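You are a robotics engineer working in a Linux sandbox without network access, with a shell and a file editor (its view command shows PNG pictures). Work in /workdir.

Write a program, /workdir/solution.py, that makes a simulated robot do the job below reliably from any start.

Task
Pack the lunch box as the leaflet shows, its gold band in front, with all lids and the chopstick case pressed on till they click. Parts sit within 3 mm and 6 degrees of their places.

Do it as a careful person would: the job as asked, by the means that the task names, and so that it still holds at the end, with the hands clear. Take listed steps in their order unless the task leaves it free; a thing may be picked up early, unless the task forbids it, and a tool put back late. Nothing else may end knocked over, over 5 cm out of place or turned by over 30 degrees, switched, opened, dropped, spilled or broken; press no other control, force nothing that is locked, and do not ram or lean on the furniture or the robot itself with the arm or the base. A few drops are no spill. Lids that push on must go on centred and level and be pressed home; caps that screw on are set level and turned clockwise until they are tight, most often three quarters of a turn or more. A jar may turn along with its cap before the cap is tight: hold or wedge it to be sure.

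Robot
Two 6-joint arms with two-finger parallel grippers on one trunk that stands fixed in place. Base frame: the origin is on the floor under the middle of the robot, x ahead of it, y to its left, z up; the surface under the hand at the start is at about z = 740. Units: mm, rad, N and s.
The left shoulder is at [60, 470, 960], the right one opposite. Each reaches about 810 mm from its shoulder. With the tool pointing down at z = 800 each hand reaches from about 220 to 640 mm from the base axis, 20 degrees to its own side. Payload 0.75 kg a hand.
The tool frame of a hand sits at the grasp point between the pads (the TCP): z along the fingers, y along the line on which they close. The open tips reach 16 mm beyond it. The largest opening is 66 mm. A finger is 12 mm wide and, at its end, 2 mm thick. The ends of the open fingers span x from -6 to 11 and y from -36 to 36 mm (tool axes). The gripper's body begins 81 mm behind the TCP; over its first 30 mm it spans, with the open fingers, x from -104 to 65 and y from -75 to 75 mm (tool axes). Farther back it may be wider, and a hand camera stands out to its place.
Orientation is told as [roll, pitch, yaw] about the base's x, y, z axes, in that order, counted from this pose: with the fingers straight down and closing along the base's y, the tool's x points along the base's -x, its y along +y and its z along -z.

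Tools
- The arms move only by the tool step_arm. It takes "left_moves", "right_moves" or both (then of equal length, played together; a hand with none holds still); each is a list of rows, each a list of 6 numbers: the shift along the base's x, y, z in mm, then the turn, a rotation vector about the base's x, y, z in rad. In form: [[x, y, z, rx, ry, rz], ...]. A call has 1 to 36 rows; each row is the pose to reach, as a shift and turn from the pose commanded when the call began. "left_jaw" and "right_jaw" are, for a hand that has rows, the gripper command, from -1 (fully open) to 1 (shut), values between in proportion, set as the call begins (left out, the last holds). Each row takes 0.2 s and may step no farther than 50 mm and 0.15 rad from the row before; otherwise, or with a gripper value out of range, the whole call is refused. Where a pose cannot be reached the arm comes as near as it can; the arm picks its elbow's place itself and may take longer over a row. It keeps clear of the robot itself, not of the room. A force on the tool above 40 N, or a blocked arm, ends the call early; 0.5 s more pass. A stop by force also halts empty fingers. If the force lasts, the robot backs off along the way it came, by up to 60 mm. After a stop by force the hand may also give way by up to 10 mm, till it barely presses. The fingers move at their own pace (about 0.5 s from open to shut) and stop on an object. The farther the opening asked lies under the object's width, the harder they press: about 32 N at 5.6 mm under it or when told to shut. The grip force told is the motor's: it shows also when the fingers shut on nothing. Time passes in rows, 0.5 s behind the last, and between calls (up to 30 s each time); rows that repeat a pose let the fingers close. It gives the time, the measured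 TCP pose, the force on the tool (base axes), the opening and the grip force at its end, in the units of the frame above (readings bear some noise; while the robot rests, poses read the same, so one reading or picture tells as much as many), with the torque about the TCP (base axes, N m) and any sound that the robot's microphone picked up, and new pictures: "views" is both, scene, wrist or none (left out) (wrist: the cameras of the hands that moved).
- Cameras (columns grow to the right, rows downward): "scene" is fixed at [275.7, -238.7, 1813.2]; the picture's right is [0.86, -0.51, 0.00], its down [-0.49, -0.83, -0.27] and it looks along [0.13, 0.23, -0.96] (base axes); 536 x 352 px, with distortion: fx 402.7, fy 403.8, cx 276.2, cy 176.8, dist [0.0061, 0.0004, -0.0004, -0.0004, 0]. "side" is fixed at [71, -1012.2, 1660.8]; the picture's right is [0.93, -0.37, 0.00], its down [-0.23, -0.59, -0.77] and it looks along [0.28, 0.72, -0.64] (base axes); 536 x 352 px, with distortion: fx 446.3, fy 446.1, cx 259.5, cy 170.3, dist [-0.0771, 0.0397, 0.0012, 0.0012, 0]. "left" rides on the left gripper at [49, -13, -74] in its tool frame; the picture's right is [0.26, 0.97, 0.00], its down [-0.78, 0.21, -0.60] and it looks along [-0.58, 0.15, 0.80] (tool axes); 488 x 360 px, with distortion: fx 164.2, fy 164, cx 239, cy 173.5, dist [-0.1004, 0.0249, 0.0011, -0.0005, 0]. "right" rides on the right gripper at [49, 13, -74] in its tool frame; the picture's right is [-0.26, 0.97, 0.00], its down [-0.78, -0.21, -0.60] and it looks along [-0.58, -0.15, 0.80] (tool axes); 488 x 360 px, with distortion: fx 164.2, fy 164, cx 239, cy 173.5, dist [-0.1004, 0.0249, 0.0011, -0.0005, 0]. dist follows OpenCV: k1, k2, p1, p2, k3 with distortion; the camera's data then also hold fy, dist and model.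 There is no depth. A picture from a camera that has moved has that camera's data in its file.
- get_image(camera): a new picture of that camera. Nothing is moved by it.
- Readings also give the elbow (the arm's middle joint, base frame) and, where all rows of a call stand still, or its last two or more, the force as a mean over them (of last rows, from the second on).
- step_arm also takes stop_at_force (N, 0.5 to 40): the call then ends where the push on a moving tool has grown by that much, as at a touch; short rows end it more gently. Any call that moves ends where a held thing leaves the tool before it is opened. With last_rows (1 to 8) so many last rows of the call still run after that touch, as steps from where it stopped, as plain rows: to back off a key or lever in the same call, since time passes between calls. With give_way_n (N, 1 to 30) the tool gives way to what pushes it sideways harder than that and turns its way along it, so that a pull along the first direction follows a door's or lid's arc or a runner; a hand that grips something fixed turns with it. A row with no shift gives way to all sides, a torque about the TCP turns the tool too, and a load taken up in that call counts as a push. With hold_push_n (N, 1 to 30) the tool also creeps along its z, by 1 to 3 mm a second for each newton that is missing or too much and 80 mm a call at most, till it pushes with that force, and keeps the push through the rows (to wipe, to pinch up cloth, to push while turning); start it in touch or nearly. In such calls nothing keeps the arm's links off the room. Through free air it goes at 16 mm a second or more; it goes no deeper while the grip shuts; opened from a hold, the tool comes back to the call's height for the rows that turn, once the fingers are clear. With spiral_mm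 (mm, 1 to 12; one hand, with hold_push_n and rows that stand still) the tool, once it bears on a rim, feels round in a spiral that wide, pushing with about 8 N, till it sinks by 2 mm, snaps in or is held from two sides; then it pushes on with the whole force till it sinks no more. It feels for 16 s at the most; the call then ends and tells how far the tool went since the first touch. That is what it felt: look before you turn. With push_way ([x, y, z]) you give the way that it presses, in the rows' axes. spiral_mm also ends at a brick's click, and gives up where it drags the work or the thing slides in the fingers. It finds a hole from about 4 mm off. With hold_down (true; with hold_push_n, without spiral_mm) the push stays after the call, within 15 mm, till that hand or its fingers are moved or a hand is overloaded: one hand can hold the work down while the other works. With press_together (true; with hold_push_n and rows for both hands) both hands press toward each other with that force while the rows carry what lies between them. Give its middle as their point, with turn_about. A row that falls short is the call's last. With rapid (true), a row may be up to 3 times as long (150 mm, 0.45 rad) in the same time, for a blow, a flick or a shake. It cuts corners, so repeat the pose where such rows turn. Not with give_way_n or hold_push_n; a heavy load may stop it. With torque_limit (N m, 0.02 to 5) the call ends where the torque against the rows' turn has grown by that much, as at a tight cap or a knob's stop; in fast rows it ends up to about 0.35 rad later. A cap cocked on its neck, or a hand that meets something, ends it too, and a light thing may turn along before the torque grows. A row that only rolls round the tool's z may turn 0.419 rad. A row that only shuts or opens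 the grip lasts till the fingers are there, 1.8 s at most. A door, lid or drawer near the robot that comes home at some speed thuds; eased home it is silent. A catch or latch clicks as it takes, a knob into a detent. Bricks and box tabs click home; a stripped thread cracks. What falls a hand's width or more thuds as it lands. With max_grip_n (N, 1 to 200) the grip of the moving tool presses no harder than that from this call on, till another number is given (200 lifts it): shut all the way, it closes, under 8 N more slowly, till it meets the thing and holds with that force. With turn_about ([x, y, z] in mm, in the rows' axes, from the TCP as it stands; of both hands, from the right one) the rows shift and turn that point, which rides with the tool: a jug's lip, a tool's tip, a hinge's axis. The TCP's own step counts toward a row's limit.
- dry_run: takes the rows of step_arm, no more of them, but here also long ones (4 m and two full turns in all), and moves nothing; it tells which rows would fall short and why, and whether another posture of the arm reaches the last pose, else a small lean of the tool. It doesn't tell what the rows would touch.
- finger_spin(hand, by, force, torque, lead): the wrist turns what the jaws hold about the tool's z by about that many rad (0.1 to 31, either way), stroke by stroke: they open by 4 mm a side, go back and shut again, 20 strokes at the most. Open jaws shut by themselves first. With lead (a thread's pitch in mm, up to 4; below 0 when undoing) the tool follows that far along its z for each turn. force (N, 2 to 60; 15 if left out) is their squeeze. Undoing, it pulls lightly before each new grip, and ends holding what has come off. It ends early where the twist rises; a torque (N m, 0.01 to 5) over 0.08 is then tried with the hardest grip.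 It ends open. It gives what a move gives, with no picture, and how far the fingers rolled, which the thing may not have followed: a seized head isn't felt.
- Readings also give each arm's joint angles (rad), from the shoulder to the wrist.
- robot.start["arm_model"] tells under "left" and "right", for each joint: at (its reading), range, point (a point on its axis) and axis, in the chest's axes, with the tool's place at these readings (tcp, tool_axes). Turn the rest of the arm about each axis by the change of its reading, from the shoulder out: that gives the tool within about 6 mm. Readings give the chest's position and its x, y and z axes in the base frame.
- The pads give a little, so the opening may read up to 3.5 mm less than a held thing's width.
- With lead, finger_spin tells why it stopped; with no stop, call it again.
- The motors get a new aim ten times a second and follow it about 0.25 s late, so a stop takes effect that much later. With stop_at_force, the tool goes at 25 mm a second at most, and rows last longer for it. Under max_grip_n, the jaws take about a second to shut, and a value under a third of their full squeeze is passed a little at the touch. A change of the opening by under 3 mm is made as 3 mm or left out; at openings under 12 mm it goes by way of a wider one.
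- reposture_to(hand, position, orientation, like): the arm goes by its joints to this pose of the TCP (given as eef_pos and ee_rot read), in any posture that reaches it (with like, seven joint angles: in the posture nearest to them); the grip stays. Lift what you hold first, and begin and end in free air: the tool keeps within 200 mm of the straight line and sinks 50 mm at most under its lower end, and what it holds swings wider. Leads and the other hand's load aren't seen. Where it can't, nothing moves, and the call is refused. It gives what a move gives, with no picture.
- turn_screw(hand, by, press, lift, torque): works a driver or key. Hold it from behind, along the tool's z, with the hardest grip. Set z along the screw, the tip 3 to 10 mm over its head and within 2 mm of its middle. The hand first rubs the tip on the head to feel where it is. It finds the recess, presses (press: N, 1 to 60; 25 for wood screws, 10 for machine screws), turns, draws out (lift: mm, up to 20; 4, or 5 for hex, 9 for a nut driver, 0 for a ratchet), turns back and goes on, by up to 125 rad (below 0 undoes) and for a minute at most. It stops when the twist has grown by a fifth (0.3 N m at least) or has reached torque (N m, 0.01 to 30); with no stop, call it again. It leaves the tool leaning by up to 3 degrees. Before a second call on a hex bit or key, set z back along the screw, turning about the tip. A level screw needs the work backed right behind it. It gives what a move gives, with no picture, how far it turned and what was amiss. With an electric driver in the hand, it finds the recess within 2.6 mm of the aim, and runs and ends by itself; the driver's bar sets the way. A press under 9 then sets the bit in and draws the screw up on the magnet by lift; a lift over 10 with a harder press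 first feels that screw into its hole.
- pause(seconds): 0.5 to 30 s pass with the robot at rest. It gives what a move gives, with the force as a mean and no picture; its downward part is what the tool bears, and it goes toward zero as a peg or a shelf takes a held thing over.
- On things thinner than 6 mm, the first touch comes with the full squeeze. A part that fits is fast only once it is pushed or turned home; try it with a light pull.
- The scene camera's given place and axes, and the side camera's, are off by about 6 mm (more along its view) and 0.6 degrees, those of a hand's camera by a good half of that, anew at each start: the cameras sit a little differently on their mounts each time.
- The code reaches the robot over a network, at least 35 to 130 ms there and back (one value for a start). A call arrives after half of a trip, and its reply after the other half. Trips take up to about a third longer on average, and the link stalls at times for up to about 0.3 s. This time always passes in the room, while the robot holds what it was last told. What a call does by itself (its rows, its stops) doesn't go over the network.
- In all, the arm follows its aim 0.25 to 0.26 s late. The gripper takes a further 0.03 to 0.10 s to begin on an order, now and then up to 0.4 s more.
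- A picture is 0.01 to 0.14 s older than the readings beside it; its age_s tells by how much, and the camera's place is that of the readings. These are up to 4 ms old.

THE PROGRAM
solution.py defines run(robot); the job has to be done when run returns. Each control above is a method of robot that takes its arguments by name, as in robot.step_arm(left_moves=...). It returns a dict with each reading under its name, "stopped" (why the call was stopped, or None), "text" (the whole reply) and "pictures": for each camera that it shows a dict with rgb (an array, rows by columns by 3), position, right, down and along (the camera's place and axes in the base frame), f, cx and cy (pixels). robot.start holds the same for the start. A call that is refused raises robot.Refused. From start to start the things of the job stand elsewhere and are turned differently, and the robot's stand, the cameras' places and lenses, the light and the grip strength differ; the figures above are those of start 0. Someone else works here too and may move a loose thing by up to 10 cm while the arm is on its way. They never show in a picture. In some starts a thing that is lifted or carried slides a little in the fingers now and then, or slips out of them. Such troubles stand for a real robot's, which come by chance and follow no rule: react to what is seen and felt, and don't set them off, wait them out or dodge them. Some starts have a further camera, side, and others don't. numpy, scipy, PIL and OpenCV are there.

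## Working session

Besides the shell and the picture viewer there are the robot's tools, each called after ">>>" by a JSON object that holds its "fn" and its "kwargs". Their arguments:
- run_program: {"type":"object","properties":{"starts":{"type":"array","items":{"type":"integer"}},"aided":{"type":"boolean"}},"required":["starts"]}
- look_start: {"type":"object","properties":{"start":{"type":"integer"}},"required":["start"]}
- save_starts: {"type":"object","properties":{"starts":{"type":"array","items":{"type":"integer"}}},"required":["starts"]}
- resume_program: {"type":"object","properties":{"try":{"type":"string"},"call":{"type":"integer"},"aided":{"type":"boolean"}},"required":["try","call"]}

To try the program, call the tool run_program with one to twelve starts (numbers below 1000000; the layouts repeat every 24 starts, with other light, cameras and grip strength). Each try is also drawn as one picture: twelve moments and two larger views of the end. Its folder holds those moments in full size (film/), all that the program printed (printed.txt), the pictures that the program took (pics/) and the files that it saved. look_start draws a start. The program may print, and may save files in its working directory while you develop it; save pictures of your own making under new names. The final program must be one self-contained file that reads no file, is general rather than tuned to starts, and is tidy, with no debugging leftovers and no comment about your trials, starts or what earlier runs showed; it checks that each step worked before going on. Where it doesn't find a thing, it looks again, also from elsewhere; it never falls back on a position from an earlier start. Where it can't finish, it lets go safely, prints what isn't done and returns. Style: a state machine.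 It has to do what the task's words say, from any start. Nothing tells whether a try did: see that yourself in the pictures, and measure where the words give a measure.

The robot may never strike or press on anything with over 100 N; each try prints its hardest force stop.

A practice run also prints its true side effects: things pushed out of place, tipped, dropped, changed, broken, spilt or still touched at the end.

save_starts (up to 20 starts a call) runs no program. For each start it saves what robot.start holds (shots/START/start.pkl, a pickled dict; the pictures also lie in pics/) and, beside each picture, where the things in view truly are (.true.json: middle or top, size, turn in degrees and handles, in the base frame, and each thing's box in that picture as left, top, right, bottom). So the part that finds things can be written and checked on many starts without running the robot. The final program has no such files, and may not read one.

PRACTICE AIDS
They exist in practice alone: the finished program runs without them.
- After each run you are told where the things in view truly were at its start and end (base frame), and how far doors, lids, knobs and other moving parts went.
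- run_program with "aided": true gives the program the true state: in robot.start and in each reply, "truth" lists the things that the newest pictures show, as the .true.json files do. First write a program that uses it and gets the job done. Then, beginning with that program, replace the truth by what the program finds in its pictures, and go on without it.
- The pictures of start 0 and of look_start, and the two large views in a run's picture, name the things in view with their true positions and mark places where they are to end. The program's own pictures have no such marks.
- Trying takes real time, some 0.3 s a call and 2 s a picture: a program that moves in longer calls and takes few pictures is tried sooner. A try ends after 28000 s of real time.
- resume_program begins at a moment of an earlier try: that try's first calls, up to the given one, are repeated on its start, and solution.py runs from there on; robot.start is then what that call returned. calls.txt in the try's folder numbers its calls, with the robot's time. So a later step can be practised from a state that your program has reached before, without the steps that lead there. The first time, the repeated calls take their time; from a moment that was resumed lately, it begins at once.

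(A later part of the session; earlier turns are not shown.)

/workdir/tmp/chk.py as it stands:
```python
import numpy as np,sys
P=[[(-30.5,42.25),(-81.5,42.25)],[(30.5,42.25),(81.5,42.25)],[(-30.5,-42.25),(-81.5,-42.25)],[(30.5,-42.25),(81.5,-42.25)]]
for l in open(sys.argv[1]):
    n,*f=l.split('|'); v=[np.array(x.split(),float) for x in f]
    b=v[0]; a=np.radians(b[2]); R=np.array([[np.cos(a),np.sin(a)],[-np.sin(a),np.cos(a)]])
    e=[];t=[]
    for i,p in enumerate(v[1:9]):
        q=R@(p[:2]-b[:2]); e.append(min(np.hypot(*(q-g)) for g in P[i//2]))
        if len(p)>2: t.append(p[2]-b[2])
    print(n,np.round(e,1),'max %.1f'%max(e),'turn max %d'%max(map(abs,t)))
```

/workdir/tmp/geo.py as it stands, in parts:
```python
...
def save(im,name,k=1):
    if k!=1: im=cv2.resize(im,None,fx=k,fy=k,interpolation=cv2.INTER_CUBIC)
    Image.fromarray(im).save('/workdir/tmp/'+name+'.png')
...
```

>>> {"fn": "run_program", "kwargs": {"starts": [500,501,502,503,504,505,506,507,508,509,510,511]}}

```text
start 500: the program ran to its end; ended at 1762 s after 1125 calls; force stops 0; side effects: none; picture: runs/069_start500/film.png
truly, at the start (base frame, mm): lunch box middle [453.0, -66.0, 767.0], turned -92.0 degrees; long divider middle [524.0, 198.0, 767.0], turned -88.0 degrees; short divider middle [476.0, 197.0, 767.0], turned -88.0 degrees; small croquette middle [299.0, 271.0, 757.0], turned -92.0 degrees; small croquette middle [379.0, 268.0, 757.0], turned -92.0 degrees; chicken bite middle [297.0, 202.0, 760.0], turned -92.0 degrees; chicken bite middle [377.0, 199.0, 760.0], turned -92.0 degrees; rice roll slice middle [295.0, 135.0, 755.0], turned -92.0 degrees; rice roll slice middle [375.0, 132.0, 755.0], turned -92.0 degrees; kimchi cup middle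 [280.0, 9.0, 754.0], turned 1.0 degrees; kimchi cup middle [311.0, -68.0, 754.0], turned -64.0 degrees; cup lid middle [285.0, -157.0, 745.0], turned -97.0 degrees; cup lid middle [316.0, -226.0, 745.0], turned 4.0 degrees; lunch box lid middle [478.0, -358.0, 757.0], turned -79.0 degrees; chopstick case middle [298.0, -377.0, 749.0], turned -113.0 degrees; steel food tray middle [337.0, 202.0, 745.0], turned -92.0 degrees
truly, at the end (base frame, mm): lunch box middle [297.0, -34.0, 767.0], turned -89.0 degrees; long divider middle [297.0, -34.0, 767.0], turned -89.0 degrees; short divider middle [297.0, -34.0, 767.0], turned 1.0 degrees; small croquette middle [339.0, -2.0, 757.0], turned -89.0 degrees; small croquette middle [338.0, 48.0, 757.0], turned -89.0 degrees; chicken bite middle [340.0, -115.0, 760.0], turned -89.0 degrees; chicken bite middle [340.0, -63.0, 760.0], turned -89.0 degrees; rice roll slice middle [253.0, 48.0, 755.0], turned -89.0 degrees; rice roll slice middle [254.0, -3.0, 755.0], turned -90.0 degrees; kimchi cup middle [254.0, -63.0, 758.0], turned 77.0 degrees; kimchi cup middle [254.0, -115.0, 758.0], turned -5.0 degrees; cup lid middle [254.0, -63.0, 771.0], turned -8.0 degrees; cup lid middle [254.0, -115.0, 771.0], turned 78.0 degrees; lunch box lid middle [297.0, -34.0, 804.0], turned -89.0 degrees; chopstick case middle [297.0, -34.0, 824.0], turned -89.0 degrees; pizza box lid flap middle [408.0, -530.0, 741.0], turned to 0.0 degrees (shut 90.0, open 0.0)
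truly, parts that move: pizza box lid flap turns from 90 (shut) to 0 (open) degrees: 0 at the start, 0 to 0 on the way, 0 at the end

start 501: the program ran to its end; ended at 2177 s after 1339 calls; force stops 0; side effects: none; picture: runs/069_start501/film.png
truly, at the start (base frame, mm): lunch box middle [449.0, -144.0, 767.0], turned -89.0 degrees; long divider middle [516.0, 163.0, 767.0], turned -89.0 degrees; short divider middle [468.0, 162.0, 767.0], turned -89.0 degrees; small croquette middle [304.0, 217.0, 757.0], turned -97.0 degrees; small croquette middle [383.0, 208.0, 757.0], turned -97.0 degrees; chicken bite middle [296.0, 149.0, 760.0], turned -97.0 degrees; chicken bite middle [375.0, 139.0, 760.0], turned -97.0 degrees; rice roll slice middle [288.0, 82.0, 755.0], turned -97.0 degrees; rice roll slice middle [367.0, 73.0, 755.0], turned -97.0 degrees; kimchi cup middle [303.0, -68.0, 754.0], turned -126.0 degrees; kimchi cup middle [226.0, -110.0, 754.0], turned 29.0 degrees; cup lid middle [306.0, -162.0, 745.0], turned -55.0 degrees; cup lid middle [305.0, -273.0, 745.0], turned -173.0 degrees; lunch box lid middle [473.0, -398.0, 757.0], turned -90.0 degrees; chopstick case middle [313.0, -413.0, 749.0], turned -104.0 degrees; steel food tray middle [336.0, 145.0, 745.0], turned -97.0 degrees
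truly, at the end (base frame, mm): lunch box middle [303.0, -91.0, 767.0], turned -96.0 degrees; long divider middle [303.0, -91.0, 767.0], turned -96.0 degrees; short divider middle [303.0, -91.0, 767.0], turned -6.0 degrees; small croquette middle [347.0, -66.0, 757.0], turned -97.0 degrees; small croquette middle [354.0, -15.0, 757.0], turned -96.0 degrees; chicken bite middle [337.0, -177.0, 760.0], turned -96.0 degrees; chicken bite middle [342.0, -127.0, 760.0], turned -97.0 degrees; rice roll slice middle [271.0, -3.0, 755.0], turned -97.0 degrees; rice roll slice middle [265.0, -54.0, 755.0], turned -98.0 degrees; kimchi cup middle [258.0, -117.0, 758.0], turned -51.0 degrees; kimchi cup middle [252.0, -167.0, 758.0], turned 117.0 degrees; cup lid middle [258.0, -117.0, 771.0], turned 21.0 degrees; cup lid middle [252.0, -167.0, 771.0], turned -83.0 degrees; lunch box lid middle [303.0, -91.0, 804.0], turned -96.0 degrees; chopstick case middle [303.0, -91.0, 824.0], turned -97.0 degrees; pizza box lid flap middle [408.0, -579.0, 741.0], turned to 0.0 degrees (shut 90.0, open 0.0)
truly, parts that move: pizza box lid flap turns from 90 (shut) to 0 (open) degrees: 0 at the start, 0 to 0 on the way, 0 at the end

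start 502: the program ran to its end; ended at 2057 s after 1268 calls; force stops 0; side effects: none; picture: runs/069_start502/film.png
truly, at the start (base frame, mm): lunch box middle [562.0, -126.0, 767.0], turned -94.0 degrees; long divider middle [631.0, 140.0, 767.0], turned -80.0 degrees; short divider middle [583.0, 131.0, 767.0], turned -80.0 degrees; small croquette middle [377.0, 221.0, 757.0], turned -83.0 degrees; small croquette middle [456.0, 231.0, 757.0], turned -83.0 degrees; chicken bite middle [385.0, 153.0, 760.0], turned -83.0 degrees; chicken bite middle [465.0, 162.0, 760.0], turned -83.0 degrees; rice roll slice middle [393.0, 86.0, 755.0], turned -83.0 degrees; rice roll slice middle [473.0, 96.0, 755.0], turned -83.0 degrees; kimchi cup middle [352.0, -110.0, 754.0], turned 65.0 degrees; kimchi cup middle [418.0, -31.0, 754.0], turned 118.0 degrees; cup lid middle [423.0, -110.0, 745.0], turned -96.0 degrees; cup lid middle [362.0, -231.0, 745.0], turned -100.0 degrees; lunch box lid middle [571.0, -396.0, 757.0], turned -82.0 degrees; chopstick case middle [379.0, -426.0, 749.0], turned -71.0 degrees; steel food tray middle [425.0, 159.0, 745.0], turned -83.0 degrees
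truly, at the end (base frame, mm): lunch box middle [378.0, -88.0, 767.0], turned -95.0 degrees; long divider middle [377.0, -88.0, 767.0], turned -95.0 degrees; short divider middle [378.0, -89.0, 767.0], turned -5.0 degrees; small croquette middle [422.0, -62.0, 757.0], turned -95.0 degrees; small croquette middle [426.0, -11.0, 757.0], turned -95.0 degrees; chicken bite middle [417.0, -122.0, 760.0], turned -95.0 degrees; chicken bite middle [413.0, -174.0, 760.0], turned -96.0 degrees; rice roll slice middle [340.0, -54.0, 755.0], turned -96.0 degrees; rice roll slice middle [344.0, -4.0, 755.0], turned -96.0 degrees; kimchi cup middle [333.0, -115.0, 758.0], turned 110.0 degrees; kimchi cup middle [328.0, -163.0, 758.0], turned 162.0 degrees; cup lid middle [333.0, -115.0, 771.0], turned -7.0 degrees; cup lid middle [328.0, -163.0, 771.0], turned -85.0 degrees; lunch box lid middle [378.0, -88.0, 804.0], turned -95.0 degrees; chopstick case middle [378.0, -88.0, 824.0], turned 84.0 degrees; steel food tray middle [425.0, 158.0, 745.0], turned -83.0 degrees
truly, parts that move: pizza box lid flap turns from 90 (shut) to 0 (open) degrees: 0 at the start, 0 to 0 on the way, 0 at the end

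start 503: the program ran to its end; ended at 1946 s after 1201 calls; force stops 0; side effects: none; picture: runs/069_start503/film.png
truly, at the start (base frame, mm): lunch box middle [595.0, -36.0, 767.0], turned -5.0 degrees; long divider middle [642.0, 230.0, 767.0], turned -76.0 degrees; short divider middle [596.0, 219.0, 767.0], turned -76.0 degrees; small croquette middle [401.0, 295.0, 757.0], turned -96.0 degrees; small croquette middle [481.0, 286.0, 757.0], turned -96.0 degrees; chicken bite middle [394.0, 226.0, 760.0], turned -96.0 degrees; chicken bite middle [474.0, 217.0, 760.0], turned -96.0 degrees; rice roll slice middle [387.0, 159.0, 755.0], turned -96.0 degrees; rice roll slice middle [466.0, 150.0, 755.0], turned -96.0 degrees; kimchi cup middle [410.0, 57.0, 754.0], turned 1.0 degrees; kimchi cup middle [409.0, -15.0, 754.0], turned -69.0 degrees; cup lid middle [400.0, -83.0, 745.0], turned -87.0 degrees; cup lid middle [399.0, -163.0, 745.0], turned -109.0 degrees; lunch box lid middle [597.0, -309.0, 757.0], turned 180.0 degrees; chopstick case middle [415.0, -362.0, 749.0], turned -89.0 degrees; steel food tray middle [434.0, 222.0, 745.0], turned -96.0 degrees
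truly, at the end (base frame, mm): lunch box middle [380.0, -15.0, 767.0], turned -91.0 degrees; long divider middle [381.0, -15.0, 767.0], turned -91.0 degrees; short divider middle [380.0, -16.0, 767.0], turned -1.0 degrees; small croquette middle [422.0, 14.0, 757.0], turned -91.0 degrees; small croquette middle [423.0, 66.0, 757.0], turned -91.0 degrees; chicken bite middle [422.0, -98.0, 760.0], turned -91.0 degrees; chicken bite middle [422.0, -46.0, 760.0], turned -92.0 degrees; rice roll slice middle [338.0, 17.0, 755.0], turned -91.0 degrees; rice roll slice middle [339.0, 67.0, 755.0], turned -91.0 degrees; kimchi cup middle [337.0, -96.0, 758.0], turned 27.0 degrees; kimchi cup middle [337.0, -45.0, 758.0], turned -42.0 degrees; cup lid middle [337.0, -45.0, 771.0], turned -41.0 degrees; cup lid middle [337.0, -96.0, 771.0], turned -64.0 degrees; lunch box lid middle [380.0, -15.0, 804.0], turned -91.0 degrees; chopstick case middle [380.0, -15.0, 824.0], turned -91.0 degrees; pizza box left lid wing middle [413.0, -577.0, 741.0], turned to 0.0 degrees (shut 90.0, open 0.0)
truly, parts that move: pizza box left lid wing turns from 90 (shut) to 0 (open) degrees: 0 at the start, 0 to 0 on the way, 0 at the end; pizza box lid flap turns from 90 (shut) to 0 (open) degrees: 0 at the start, 0 to 0 on the way, 0 at the end

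start 504: the program ran to its end; ended at 1998 s after 1208 calls; force stops 0; side effects: none; picture: runs/069_start504/film.png
truly, at the start (base frame, mm): lunch box middle [584.0, -17.0, 767.0], turned -100.0 degrees; long divider middle [622.0, 242.0, 767.0], turned -97.0 degrees; short divider middle [575.0, 248.0, 767.0], turned -97.0 degrees; small croquette middle [383.0, 315.0, 757.0], turned -86.0 degrees; small croquette middle [463.0, 321.0, 757.0], turned -86.0 degrees; chicken bite middle [388.0, 247.0, 760.0], turned -86.0 degrees; chicken bite middle [468.0, 252.0, 760.0], turned -86.0 degrees; rice roll slice middle [393.0, 180.0, 755.0], turned -86.0 degrees; rice roll slice middle [472.0, 185.0, 755.0], turned -86.0 degrees; kimchi cup middle [367.0, 88.0, 754.0], turned -178.0 degrees; kimchi cup middle [402.0, 16.0, 754.0], turned 44.0 degrees; cup lid middle [421.0, -73.0, 745.0], turned -17.0 degrees; cup lid middle [346.0, -79.0, 745.0], turned -79.0 degrees; lunch box lid middle [601.0, -294.0, 757.0], turned -90.0 degrees; chopstick case middle [433.0, -329.0, 749.0], turned -97.0 degrees; steel food tray middle [428.0, 250.0, 745.0], turned -86.0 degrees
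truly, at the end (base frame, mm): lunch box middle [382.0, 1.0, 767.0], turned -91.0 degrees; long divider middle [383.0, 1.0, 767.0], turned -91.0 degrees; short divider middle [382.0, 1.0, 767.0], turned -1.0 degrees; small croquette middle [425.0, 82.0, 757.0], turned -92.0 degrees; small croquette middle [424.0, 29.0, 757.0], turned -91.0 degrees; chicken bite middle [424.0, -31.0, 760.0], turned -92.0 degrees; chicken bite middle [423.0, -82.0, 760.0], turned -91.0 degrees; rice roll slice middle [341.0, 32.0, 755.0], turned -92.0 degrees; rice roll slice middle [341.0, 85.0, 755.0], turned -92.0 degrees; kimchi cup middle [339.0, -29.0, 758.0], turned -178.0 degrees; kimchi cup middle [338.0, -80.0, 758.0], turned 75.0 degrees; cup lid middle [339.0, -29.0, 771.0], turned 43.0 degrees; cup lid middle [338.0, -80.0, 771.0], turned -34.0 degrees; lunch box lid middle [382.0, 1.0, 804.0], turned -91.0 degrees; chopstick case middle [382.0, 1.0, 824.0], turned -91.0 degrees; steel food tray middle [428.0, 250.0, 745.0], turned -86.0 degrees
truly, parts that move: pizza box left lid wing turns from 90 (shut) to 0 (open) degrees: 0 at the start, 0 to 0 on the way, 0 at the end; pizza box lid flap turns from 90 (shut) to 0 (open) degrees: 0 at the start, 0 to 0 on the way, 0 at the end

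start 505: the program ran to its end; ended at 1908 s after 1176 calls; force stops 0; side effects: none; picture: runs/069_start505/film.png
truly, at the start (base frame, mm): lunch box middle [557.0, -67.0, 767.0], turned -85.0 degrees; long divider middle [630.0, 204.0, 767.0], turned -88.0 degrees; short divider middle [582.0, 202.0, 767.0], turned -88.0 degrees; small croquette middle [405.0, 267.0, 757.0], turned -88.0 degrees; small croquette middle [485.0, 269.0, 757.0], turned -88.0 degrees; chicken bite middle [408.0, 198.0, 760.0], turned -88.0 degrees; chicken bite middle [488.0, 200.0, 760.0], turned -88.0 degrees; rice roll slice middle [410.0, 131.0, 755.0], turned -88.0 degrees; rice roll slice middle [490.0, 133.0, 755.0], turned -88.0 degrees; kimchi cup middle [402.0, 34.0, 754.0], turned 53.0 degrees; kimchi cup middle [392.0, -64.0, 754.0], turned 96.0 degrees; cup lid middle [349.0, -150.0, 745.0], turned -177.0 degrees; cup lid middle [405.0, -224.0, 745.0], turned -94.0 degrees; lunch box lid middle [631.0, -357.0, 757.0], turned -68.0 degrees; chopstick case middle [430.0, -382.0, 749.0], turned 71.0 degrees; steel food tray middle [448.0, 200.0, 745.0], turned -88.0 degrees
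truly, at the end (base frame, mm): lunch box middle [377.0, -45.0, 767.0], turned -91.0 degrees; long divider middle [377.0, -45.0, 767.0], turned -91.0 degrees; short divider middle [377.0, -45.0, 767.0], turned -1.0 degrees; small croquette middle [419.0, -16.0, 757.0], turned -92.0 degrees; small croquette middle [421.0, 36.0, 757.0], turned -91.0 degrees; chicken bite middle [418.0, -75.0, 760.0], turned -90.0 degrees; chicken bite middle [419.0, -127.0, 760.0], turned -92.0 degrees; rice roll slice middle [337.0, -14.0, 755.0], turned -91.0 degrees; rice roll slice middle [337.0, 37.0, 755.0], turned -91.0 degrees; kimchi cup middle [335.0, -75.0, 758.0], turned 68.0 degrees; kimchi cup middle [333.0, -125.0, 758.0], turned 125.0 degrees; cup lid middle [333.0, -125.0, 771.0], turned -136.0 degrees; cup lid middle [335.0, -75.0, 771.0], turned -36.0 degrees; lunch box lid middle [377.0, -45.0, 804.0], turned 89.0 degrees; chopstick case middle [377.0, -45.0, 824.0], turned 89.0 degrees; pizza box left lid wing middle [412.0, -627.0, 741.0], turned to 0.0 degrees (shut 90.0, open 0.0)
truly, parts that move: pizza box left lid wing turns from 90 (shut) to 0 (open) degrees: 0 at the start, 0 to 0 on the way, 0 at the end; pizza box lid flap turns from 90 (shut) to 0 (open) degrees: 0 at the start, 0 to 0 on the way, 0 at the end

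start 506: the program ran to its end; ended at 1805 s after 1083 calls; force stops 0; side effects: none; picture: runs/069_start506/film.png
truly, at the start (base frame, mm): lunch box middle [484.0, -141.0, 767.0], turned -84.0 degrees; long divider middle [604.0, 158.0, 767.0], turned -59.0 degrees; short divider middle [563.0, 133.0, 767.0], turned -59.0 degrees; small croquette middle [343.0, 231.0, 757.0], turned -98.0 degrees; small croquette middle [422.0, 220.0, 757.0], turned -98.0 degrees; chicken bite middle [333.0, 163.0, 760.0], turned -98.0 degrees; chicken bite middle [412.0, 151.0, 760.0], turned -98.0 degrees; rice roll slice middle [323.0, 97.0, 755.0], turned -98.0 degrees; rice roll slice middle [402.0, 85.0, 755.0], turned -98.0 degrees; kimchi cup middle [657.0, -228.0, 754.0], turned 131.0 degrees; kimchi cup middle [262.0, -293.0, 754.0], turned 54.0 degrees; cup lid middle [314.0, -133.0, 745.0], turned -92.0 degrees; cup lid middle [338.0, -242.0, 745.0], turned -86.0 degrees; lunch box lid middle [529.0, -424.0, 757.0], turned -98.0 degrees; chopstick case middle [342.0, -417.0, 749.0], turned -90.0 degrees; steel food tray middle [373.0, 158.0, 745.0], turned -98.0 degrees
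truly, at the end (base frame, mm): lunch box middle [335.0, -77.0, 767.0], turned -96.0 degrees; long divider middle [334.0, -78.0, 767.0], turned -96.0 degrees; short divider middle [335.0, -77.0, 767.0], turned -6.0 degrees; small croquette middle [380.0, -52.0, 757.0], turned -97.0 degrees; small croquette middle [385.0, 0.0, 757.0], turned -96.0 degrees; chicken bite middle [368.0, -162.0, 760.0], turned -95.0 degrees; chicken bite middle [373.0, -112.0, 760.0], turned -97.0 degrees; rice roll slice middle [302.0, 8.0, 755.0], turned -96.0 degrees; rice roll slice middle [296.0, -42.0, 755.0], turned -97.0 degrees; kimchi cup middle [284.0, -154.0, 758.0], turned -20.0 degrees; kimchi cup middle [290.0, -102.0, 758.0], turned 143.0 degrees; cup lid middle [290.0, -102.0, 771.0], turned -32.0 degrees; cup lid middle [284.0, -154.0, 771.0], turned -10.0 degrees; lunch box lid middle [335.0, -77.0, 804.0], turned -96.0 degrees; chopstick case middle [335.0, -77.0, 824.0], turned -96.0 degrees; pizza box lid flap middle [458.0, -580.0, 741.0], turned to 0.0 degrees (shut 90.0, open 0.0)
truly, parts that move: pizza box lid flap turns from 90 (shut) to 0 (open) degrees: 0 at the start, 0 to 0 on the way, 0 at the end

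start 507: the program ran to its end; ended at 1846 s after 1162 calls; force stops 0; side effects: none; picture: runs/069_start507/film.png
truly, at the start (base frame, mm): lunch box middle [487.0, 63.0, 767.0], turned -86.0 degrees; long divider middle [559.0, 327.0, 767.0], turned -87.0 degrees; short divider middle [511.0, 324.0, 767.0], turned -87.0 degrees; small croquette middle [285.0, 426.0, 757.0], turned -86.0 degrees; small croquette middle [365.0, 432.0, 757.0], turned -86.0 degrees; chicken bite middle [291.0, 357.0, 760.0], turned -86.0 degrees; chicken bite middle [371.0, 363.0, 760.0], turned -86.0 degrees; rice roll slice middle [296.0, 290.0, 755.0], turned -86.0 degrees; rice roll slice middle [376.0, 296.0, 755.0], turned -86.0 degrees; kimchi cup middle [227.0, 99.0, 754.0], turned -82.0 degrees; kimchi cup middle [337.0, 78.0, 754.0], turned -17.0 degrees; cup lid middle [310.0, -2.0, 745.0], turned 139.0 degrees; cup lid middle [288.0, -74.0, 745.0], turned -90.0 degrees; lunch box lid middle [505.0, -210.0, 757.0], turned -96.0 degrees; chopstick case middle [278.0, -210.0, 749.0], turned -105.0 degrees; steel food tray middle [331.0, 361.0, 745.0], turned -86.0 degrees
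truly, at the end (base frame, mm): lunch box middle [296.0, 29.0, 767.0], turned -90.0 degrees; long divider middle [296.0, 28.0, 767.0], turned -90.0 degrees; short divider middle [296.0, 28.0, 767.0], turned 0.0 degrees; small croquette middle [337.0, 57.0, 757.0], turned -91.0 degrees; small croquette middle [338.0, 109.0, 757.0], turned -89.0 degrees; chicken bite middle [337.0, -54.0, 760.0], turned -90.0 degrees; chicken bite middle [337.0, -3.0, 760.0], turned -94.0 degrees; rice roll slice middle [254.0, 60.0, 755.0], turned -91.0 degrees; rice roll slice middle [253.0, 112.0, 755.0], turned -91.0 degrees; kimchi cup middle [253.0, -1.0, 758.0], turned 38.0 degrees; kimchi cup middle [253.0, -53.0, 758.0], turned 14.0 degrees; cup lid middle [253.0, -1.0, 771.0], turned 150.0 degrees; cup lid middle [253.0, -53.0, 771.0], turned -15.0 degrees; lunch box lid middle [296.0, 29.0, 804.0], turned -90.0 degrees; chopstick case middle [296.0, 29.0, 824.0], turned -90.0 degrees; steel food tray middle [331.0, 361.0, 745.0], turned -86.0 degrees
truly, parts that move: pizza box left lid wing turns from 90 (shut) to 0 (open) degrees: 0 at the start, 0 to 0 on the way, 0 at the end; pizza box lid flap turns from 90 (shut) to 0 (open) degrees: 0 at the start, 0 to 0 on the way, 0 at the end

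start 508: the program ran to its end; ended at 2009 s after 1196 calls; force stops 0; side effects: none; picture: runs/069_start508/film.png
truly, at the start (base frame, mm): lunch box middle [497.0, -26.0, 767.0], turned -84.0 degrees; long divider middle [623.0, 255.0, 767.0], turned -94.0 degrees; short divider middle [575.0, 258.0, 767.0], turned -94.0 degrees; small croquette middle [346.0, 319.0, 757.0], turned -87.0 degrees; small croquette middle [426.0, 323.0, 757.0], turned -87.0 degrees; chicken bite middle [350.0, 250.0, 760.0], turned -87.0 degrees; chicken bite middle [430.0, 254.0, 760.0], turned -87.0 degrees; rice roll slice middle [354.0, 183.0, 755.0], turned -87.0 degrees; rice roll slice middle [434.0, 187.0, 755.0], turned -87.0 degrees; kimchi cup middle [320.0, 85.0, 754.0], turned -47.0 degrees; kimchi cup middle [299.0, -277.0, 754.0], turned 59.0 degrees; cup lid middle [317.0, -51.0, 745.0], turned 74.0 degrees; cup lid middle [315.0, -194.0, 745.0], turned -100.0 degrees; lunch box lid middle [514.0, -308.0, 757.0], turned -97.0 degrees; chopstick case middle [370.0, -336.0, 749.0], turned -86.0 degrees; steel food tray middle [390.0, 253.0, 745.0], turned -87.0 degrees
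truly, at the end (base frame, mm): lunch box middle [331.0, 11.0, 767.0], turned -90.0 degrees; long divider middle [331.0, 11.0, 767.0], turned -90.0 degrees; short divider middle [331.0, 11.0, 767.0], turned 0.0 degrees; small croquette middle [372.0, 92.0, 757.0], turned -91.0 degrees; small croquette middle [372.0, 40.0, 757.0], turned -91.0 degrees; chicken bite middle [373.0, -72.0, 760.0], turned -91.0 degrees; chicken bite middle [372.0, -20.0, 760.0], turned -90.0 degrees; rice roll slice middle [289.0, 93.0, 755.0], turned -90.0 degrees; rice roll slice middle [289.0, 41.0, 755.0], turned -91.0 degrees; kimchi cup middle [288.0, -20.0, 758.0], turned -19.0 degrees; kimchi cup middle [288.0, -70.0, 758.0], turned 148.0 degrees; cup lid middle [288.0, -20.0, 771.0], turned 75.0 degrees; cup lid middle [288.0, -70.0, 771.0], turned -25.0 degrees; lunch box lid middle [331.0, 11.0, 804.0], turned -90.0 degrees; chopstick case middle [331.0, 11.0, 824.0], turned -90.0 degrees; steel food tray middle [390.0, 253.0, 745.0], turned -87.0 degrees
truly, parts that move: pizza box left lid wing turns from 90 (shut) to 0 (open) degrees: 0 at the start, 0 to 0 on the way, 0 at the end; pizza box lid flap turns from 90 (shut) to 0 (open) degrees: 0 at the start, 0 to 0 on the way, 0 at the end

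start 509: the program ran to its end; ended at 2061 s after 1267 calls; force stops 0; side effects: none; picture: runs/069_start509/film.png
truly, at the start (base frame, mm): lunch box middle [448.0, -130.0, 767.0], turned -90.0 degrees; long divider middle [580.0, 155.0, 767.0], turned -92.0 degrees; short divider middle [532.0, 157.0, 767.0], turned -92.0 degrees; small croquette middle [310.0, 182.0, 757.0], turned -92.0 degrees; small croquette middle [390.0, 180.0, 757.0], turned -92.0 degrees; chicken bite middle [309.0, 113.0, 760.0], turned -92.0 degrees; chicken bite middle [389.0, 111.0, 760.0], turned -92.0 degrees; rice roll slice middle [307.0, 46.0, 755.0], turned -92.0 degrees; rice roll slice middle [387.0, 44.0, 755.0], turned -92.0 degrees; kimchi cup middle [297.0, -106.0, 754.0], turned 132.0 degrees; kimchi cup middle [265.0, -364.0, 754.0], turned 58.0 degrees; cup lid middle [256.0, -182.0, 745.0], turned -78.0 degrees; cup lid middle [263.0, -292.0, 745.0], turned -78.0 degrees; lunch box lid middle [479.0, -360.0, 757.0], turned 1.0 degrees; chopstick case middle [333.0, -425.0, 749.0], turned -90.0 degrees; steel food tray middle [349.0, 113.0, 745.0], turned -92.0 degrees
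truly, at the end (base frame, mm): lunch box middle [308.0, -105.0, 767.0], turned -97.0 degrees; long divider middle [309.0, -104.0, 767.0], turned -97.0 degrees; short divider middle [308.0, -105.0, 767.0], turned -7.0 degrees; small croquette middle [353.0, -80.0, 757.0], turned -97.0 degrees; small croquette middle [360.0, -30.0, 757.0], turned -96.0 degrees; chicken bite middle [341.0, -190.0, 760.0], turned -99.0 degrees; chicken bite middle [346.0, -139.0, 760.0], turned -98.0 degrees; rice roll slice middle [276.0, -19.0, 755.0], turned -97.0 degrees; rice roll slice middle [271.0, -69.0, 755.0], turned -97.0 degrees; kimchi cup middle [262.0, -129.0, 758.0], turned -154.0 degrees; kimchi cup middle [256.0, -181.0, 758.0], turned 120.0 degrees; cup lid middle [262.0, -129.0, 771.0], turned 11.0 degrees; cup lid middle [256.0, -180.0, 772.0], turned 11.0 degrees; lunch box lid middle [308.0, -105.0, 804.0], turned 83.0 degrees; chopstick case middle [308.0, -105.0, 824.0], turned -98.0 degrees; pizza box lid flap middle [408.0, -580.0, 741.0], turned to 0.0 degrees (shut 90.0, open 0.0)
truly, parts that move: pizza box lid flap turns from 90 (shut) to 0 (open) degrees: 0 at the start, 0 to 0 on the way, 0 at the end

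start 510: the program ran to its end; ended at 2017 s after 1233 calls; force stops 0; side effects: none; picture: runs/069_start510/film.png
truly, at the start (base frame, mm): lunch box middle [590.0, -92.0, 767.0], turned -95.0 degrees; long divider middle [653.0, 161.0, 767.0], turned -101.0 degrees; short divider middle [606.0, 170.0, 767.0], turned -101.0 degrees; small croquette middle [388.0, 241.0, 757.0], turned -82.0 degrees; small croquette middle [467.0, 252.0, 757.0], turned -82.0 degrees; chicken bite middle [398.0, 172.0, 760.0], turned -82.0 degrees; chicken bite middle [477.0, 184.0, 760.0], turned -82.0 degrees; rice roll slice middle [407.0, 106.0, 755.0], turned -82.0 degrees; rice roll slice middle [487.0, 117.0, 755.0], turned -82.0 degrees; kimchi cup middle [449.0, 9.0, 754.0], turned -152.0 degrees; kimchi cup middle [437.0, -60.0, 754.0], turned 172.0 degrees; cup lid middle [422.0, -147.0, 745.0], turned -91.0 degrees; cup lid middle [412.0, -242.0, 745.0], turned -87.0 degrees; lunch box lid middle [566.0, -370.0, 757.0], turned -90.0 degrees; chopstick case middle [385.0, -382.0, 749.0], turned -65.0 degrees; steel food tray middle [437.0, 179.0, 745.0], turned -82.0 degrees
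truly, at the end (base frame, mm): lunch box middle [380.0, -67.0, 767.0], turned -91.0 degrees; long divider middle [379.0, -67.0, 767.0], turned -91.0 degrees; short divider middle [379.0, -67.0, 767.0], turned -1.0 degrees; small croquette middle [422.0, 13.0, 757.0], turned -91.0 degrees; small croquette middle [422.0, -37.0, 757.0], turned -91.0 degrees; chicken bite middle [421.0, -149.0, 760.0], turned -91.0 degrees; chicken bite middle [422.0, -97.0, 760.0], turned -89.0 degrees; rice roll slice middle [338.0, -35.0, 755.0], turned -90.0 degrees; rice roll slice middle [339.0, 16.0, 755.0], turned -91.0 degrees; kimchi cup middle [335.0, -147.0, 758.0], turned -109.0 degrees; kimchi cup middle [337.0, -95.0, 758.0], turned -143.0 degrees; cup lid middle [335.0, -147.0, 771.0], turned -18.0 degrees; cup lid middle [337.0, -95.0, 771.0], turned -27.0 degrees; lunch box lid middle [380.0, -67.0, 804.0], turned -91.0 degrees; chopstick case middle [380.0, -67.0, 824.0], turned 89.0 degrees; pizza box lid flap middle [508.0, -530.0, 741.0], turned to 0.0 degrees (shut 90.0, open 0.0)
truly, parts that move: pizza box left lid wing turns from 90 (shut) to 0 (open) degrees: 0 at the start, 0 to 0 on the way, 0 at the end; pizza box lid flap turns from 90 (shut) to 0 (open) degrees: 0 at the start, 0 to 0 on the way, 0 at the end

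start 511: the program ran to its end; ended at 1906 s after 1154 calls; force stops 0; side effects: none; picture: runs/069_start511/film.png
truly, at the start (base frame, mm): lunch box middle [462.0, -33.0, 767.0], turned -92.0 degrees; long divider middle [529.0, 234.0, 767.0], turned -95.0 degrees; short divider middle [481.0, 238.0, 767.0], turned -95.0 degrees; small croquette middle [306.0, 300.0, 757.0], turned -99.0 degrees; small croquette middle [385.0, 287.0, 757.0], turned -99.0 degrees; chicken bite middle [295.0, 232.0, 760.0], turned -99.0 degrees; chicken bite middle [374.0, 219.0, 760.0], turned -99.0 degrees; rice roll slice middle [284.0, 166.0, 755.0], turned -99.0 degrees; rice roll slice middle [363.0, 153.0, 755.0], turned -99.0 degrees; kimchi cup middle [259.0, -22.0, 754.0], turned -60.0 degrees; kimchi cup middle [297.0, 53.0, 754.0], turned 122.0 degrees; cup lid middle [254.0, -103.0, 745.0], turned -56.0 degrees; cup lid middle [330.0, -170.0, 745.0], turned -173.0 degrees; lunch box lid middle [465.0, -289.0, 757.0], turned -90.0 degrees; chopstick case middle [286.0, -327.0, 749.0], turned -75.0 degrees; steel food tray middle [335.0, 226.0, 745.0], turned -99.0 degrees
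truly, at the end (base frame, mm): lunch box middle [293.0, -11.0, 767.0], turned -96.0 degrees; long divider middle [294.0, -11.0, 767.0], turned -96.0 degrees; short divider middle [293.0, -11.0, 767.0], turned -6.0 degrees; small croquette middle [337.0, 15.0, 757.0], turned -95.0 degrees; small croquette middle [342.0, 66.0, 757.0], turned -95.0 degrees; chicken bite middle [332.0, -44.0, 760.0], turned -96.0 degrees; chicken bite middle [327.0, -97.0, 760.0], turned -95.0 degrees; rice roll slice middle [260.0, 75.0, 755.0], turned -96.0 degrees; rice roll slice middle [255.0, 24.0, 755.0], turned -96.0 degrees; kimchi cup middle [242.0, -87.0, 758.0], turned 30.0 degrees; kimchi cup middle [248.0, -36.0, 758.0], turned 138.0 degrees; cup lid middle [248.0, -36.0, 771.0], turned 48.0 degrees; cup lid middle [242.0, -87.0, 771.0], turned -116.0 degrees; lunch box lid middle [293.0, -11.0, 804.0], turned -96.0 degrees; chopstick case middle [293.0, -11.0, 824.0], turned -96.0 degrees; pizza box lid flap middle [408.0, -480.0, 741.0], turned to 0.0 degrees (shut 90.0, open 0.0)
truly, parts that move: pizza box lid flap turns from 90 (shut) to 0 (open) degrees: 0 at the start, 0 to 0 on the way, 0 at the end
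```

```bash
cd /workdir/tmp; cat > e069.txt <<'E'
500|297 -34 -89|339 -2 -89|338 48 -89|340 -115 -89|340 -63 -89|253 48 -89|254 -3 -90|254 -63|254 -115
501|303 -91 -96|347 -66 -97|354 -15 -96|337 -177 -96|342 -127 -97|271 -3 -97|265 -54 -98|258 -117|252 -167
502|378 -88 -95|422 -62 -95|426 -11 -95|417 -122 -95|413 -174 -96|340 -54 -96|344 -4 -96|333 -115|328 -163
503|380 -15 -91|422 14 -91|423 66 -91|422 -98 -91|422 -46 -92|338 17 -91|339 67 -91|337 -96|337 -45
504|382 1 -91|425 82 -92|424 29 -91|424 -31 -92|423 -82 -91|341 32 -92|341 85 -92|339 -29|338 -80
505|377 -45 -91|419 -16 -92|421 36 -91|418 -75 -90|419 -127 -92|337 -14 -91|337 37 -91|335 -75|333 -125
506|335 -77 -96|380 -52 -97|385 0 -96|368 -162 -95|373 -112 -97|302 8 -96|296 -42 -97|284 -154|290 -102
507|296 29 -90|337 57 -91|338 109 -89|337 -54 -90|337 -3 -94|254 60 -91|253 112 -91|253 -1|253 -53
508|331 11 -90|372 92 -91|372 40 -91|373 -72 -91|372 -20 -90|289 93 -90|289 41 -91|288 -20|288 -70
509|308 -105 -97|353 -80 -97|360 -30 -96|341 -190 -99|346 -139 -98|276 -19 -97|271 -69 -97|262 -129|256 -181
510|380 -67 -91|422 13 -91|422 -37 -91|421 -149 -91|422 -97 -89|338 -35 -90|339 16 -91|335 -147|337 -95
511|293 -11 -96|337 15 -95|342 66 -95|332 -44 -96|327 -97 -95|260 75 -96|255 24 -96|242 -87|248 -36
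E
python chk.py e069.txt; cd ../runs; for r in 069_*; do echo "$r: $(grep reposture $r/calls.txt | tail -n +3 | awk '{printf "%s(%ss) ",$1,$2}') printed: $(cat $r/printed.txt | tr '\n' ' ' | cut -c1-300)"; done; md5sum ../solution.py 069_start511/solution.py
```

```text
500 [0.8 0.3 0.7 0.8 1.3 1.3 2.6 2.5] max 2.6 turn max 1
501 [1.5 0.8 0.7 1.3 2.9 2.4 0.2 0.8] max 2.9 turn max 2
502 [1.  1.3 0.4 1.1 1.4 1.3 0.4 2.6] max 2.6 turn max 1
503 [1.1 0.7 1.4 0.4 0.8 0.3 0.7 0.3] max 1.4 turn max 1
504 [0.7 1.9 0.8 0.8 0.7 1.8 0.3 0.4] max 1.9 turn max 1
505 [1.1 0.4 1.4 1.2 1.7 0.9 0.8 0.8] max 1.7 turn max 1
506 [0.9 0.6 0.7 0.9 0.7 0.3 0.6 0.9] max 0.9 turn max 1
507 [2.8 1.5 2.  2.  0.6 1.7 0.9 0.9] max 2.8 turn max 4
508 [1.3 2.  1.5 1.3 0.6 0.6 0.9 0.9] max 2.0 turn max 1
509 [0.7 0.8 1.4 1.4 0.  1.3 1.2 0.3] max 1.4 turn max 2
510 [1.8 0.8 0.3 1.3 0.8 0.8 1.5 1.8] max 1.8 turn max 2
511 [1.2 1.6 1.8 0.7 0.7 0.9 0.8 0.9] max 1.8 turn max 1
069_start500:  printed: 
069_start501: 515(881.0s) 773(1297.9s)  printed: 
069_start502:  printed: 
069_start503:  printed: 
069_start504:  printed: 
069_start505:  printed: 
069_start506:  printed: 
069_start507: 542(939.8s)  printed: 
069_start508:  printed: 
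069_start509:  printed: 
069_start510:  printed: 
069_start511: 1004(1684.6s)  printed: 
79a23112f269f59f1344e8bf6d27a76b  ../solution.py
79a23112f269f59f1344e8bf6d27a76b  069_start511/solution.py
```

```bash
cd /workdir; md5sum solution.py; ls runs | tail -14; ls runs/069_start501 | head; ls runs/069_start501/pics | head -6; ls runs/069_start501/pics/*.png | wc -l; grep -c get_image runs/069_start501/calls.txt; for p in "501 515" "501 773" "507 542" "511 1004"; do set -- $p; echo "== $1 $2"; sed -n "$(( $2 - 7 )),$(( $2 + 6 ))p" runs/069_start$1/calls.txt | cut -c1-200; done
```

```text
79a23112f269f59f1344e8bf6d27a76b  solution.py
068_start422
068_start423
069_start500
069_start501
069_start502
069_start503
069_start504
069_start505
069_start506
069_start507
069_start508
069_start509
069_start510
069_start511
calls.txt
film
film.png
pics
printed.txt
solution.py
000_left.json
000_left.png
000_right.json
000_right.png
000_scene.json
000_scene.png
241
237
== 501 515
508 871.1 s step_arm
509 874.4 s step_arm
510 876.0 s step_arm
511 877.0 s pause
512 877.1 s get_image
513 878.6 s step_arm
514 880.2 s step_arm
515 881.0 s reposture_to
516 885.2 s step_arm
517 888.5 s step_arm
518 889.6 s pause
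519 889.6 s get_image
520 891.6 s step_arm
521 892.7 s pause
== 501 773
766 1286.0 s step_arm
767 1287.8 s step_arm
768 1289.4 s step_arm
769 1292.3 s step_arm
770 1294.2 s step_arm
771 1295.6 s step_arm
772 1297.1 s step_arm
773 1297.9 s reposture_to
774 1302.1 s step_arm
775 1305.4 s step_arm
776 1306.5 s pause
777 1306.5 s get_image
778 1308.7 s step_arm
779 1309.8 s pause
== 507 542
535 926.0 s step_arm
536 927.9 s step_arm
537 931.7 s step_arm
538 933.4 s step_arm
539 936.1 s step_arm
540 937.5 s step_arm
541 939.0 s step_arm
542 939.8 s reposture_to
543 943.4 s step_arm
544 944.4 s pause
545 944.5 s get_image
546 947.9 s step_arm
547 948.9 s pause
548 949.0 s get_image
== 511 1004
997 1671.8 s step_arm
998 1674.0 s step_arm
999 1677.0 s step_arm
1000 1678.8 s step_arm
1001 1680.7 s step_arm
1002 1682.1 s step_arm
1003 1683.8 s step_arm
1004 1684.6 s reposture_to
1005 1688.8 s step_arm
1006 1690.0 s pause
1007 1690.1 s get_image
1008 1692.5 s step_arm
1009 1693.6 s pause
1010 1693.7 s get_image
```

```bash
cd /workdir; cat > tmp/mont_last.py <<'EOF'
import sys, glob, os
from PIL import Image, ImageDraw
run, call, out = sys.argv[1], int(sys.argv[2]), sys.argv[3]
nb, na = int(sys.argv[4]), int(sys.argv[5])
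calls=[l.split() for l in open(f'runs/{run}/calls.txt')]
gi=[int(c[0]) for c in calls if c and c[-1]=='get_image']
pics=[p for p in sorted(glob.glob(f'runs/{run}/pics/*.png')) if not os.path.basename(p).startswith('000_')]
print(len(gi),len(pics))
k=sum(1 for g in gi if g<call)
sel=list(range(max(0,k-nb),min(len(pics),k+na)))
W,H=536,360
cols=3
im=Image.new('RGB',(W*cols,H*((len(sel)+cols-1)//cols)))
d=ImageDraw.Draw(im)
for i,j in enumerate(sel):
    im.paste(Image.open(pics[j]).convert('RGB'),((i%cols)*W,(i//cols)*H))
    d.text(((i%cols)*W+4,(i//cols)*H+4),f'call {gi[j]} {os.path.basename(pics[j])}',fill=(255,0,0))
im.save(out)
EOF
python3 tmp/mont_last.py 069_start501 515 tmp/l_a.png 3 6
python3 tmp/mont_last.py 069_start501 773 tmp/l_b.png 3 6
python3 tmp/mont_last.py 069_start507 542 tmp/l_c.png 3 6
python3 tmp/mont_last.py 069_start511 1004 tmp/l_d.png 3 6
for s in 501 507 511; do echo == $s; cat runs/069_start$s/printed.txt | head -20; done
```

```text
237 237
237 237
189 189
194 194
== 501
== 507
== 511
```

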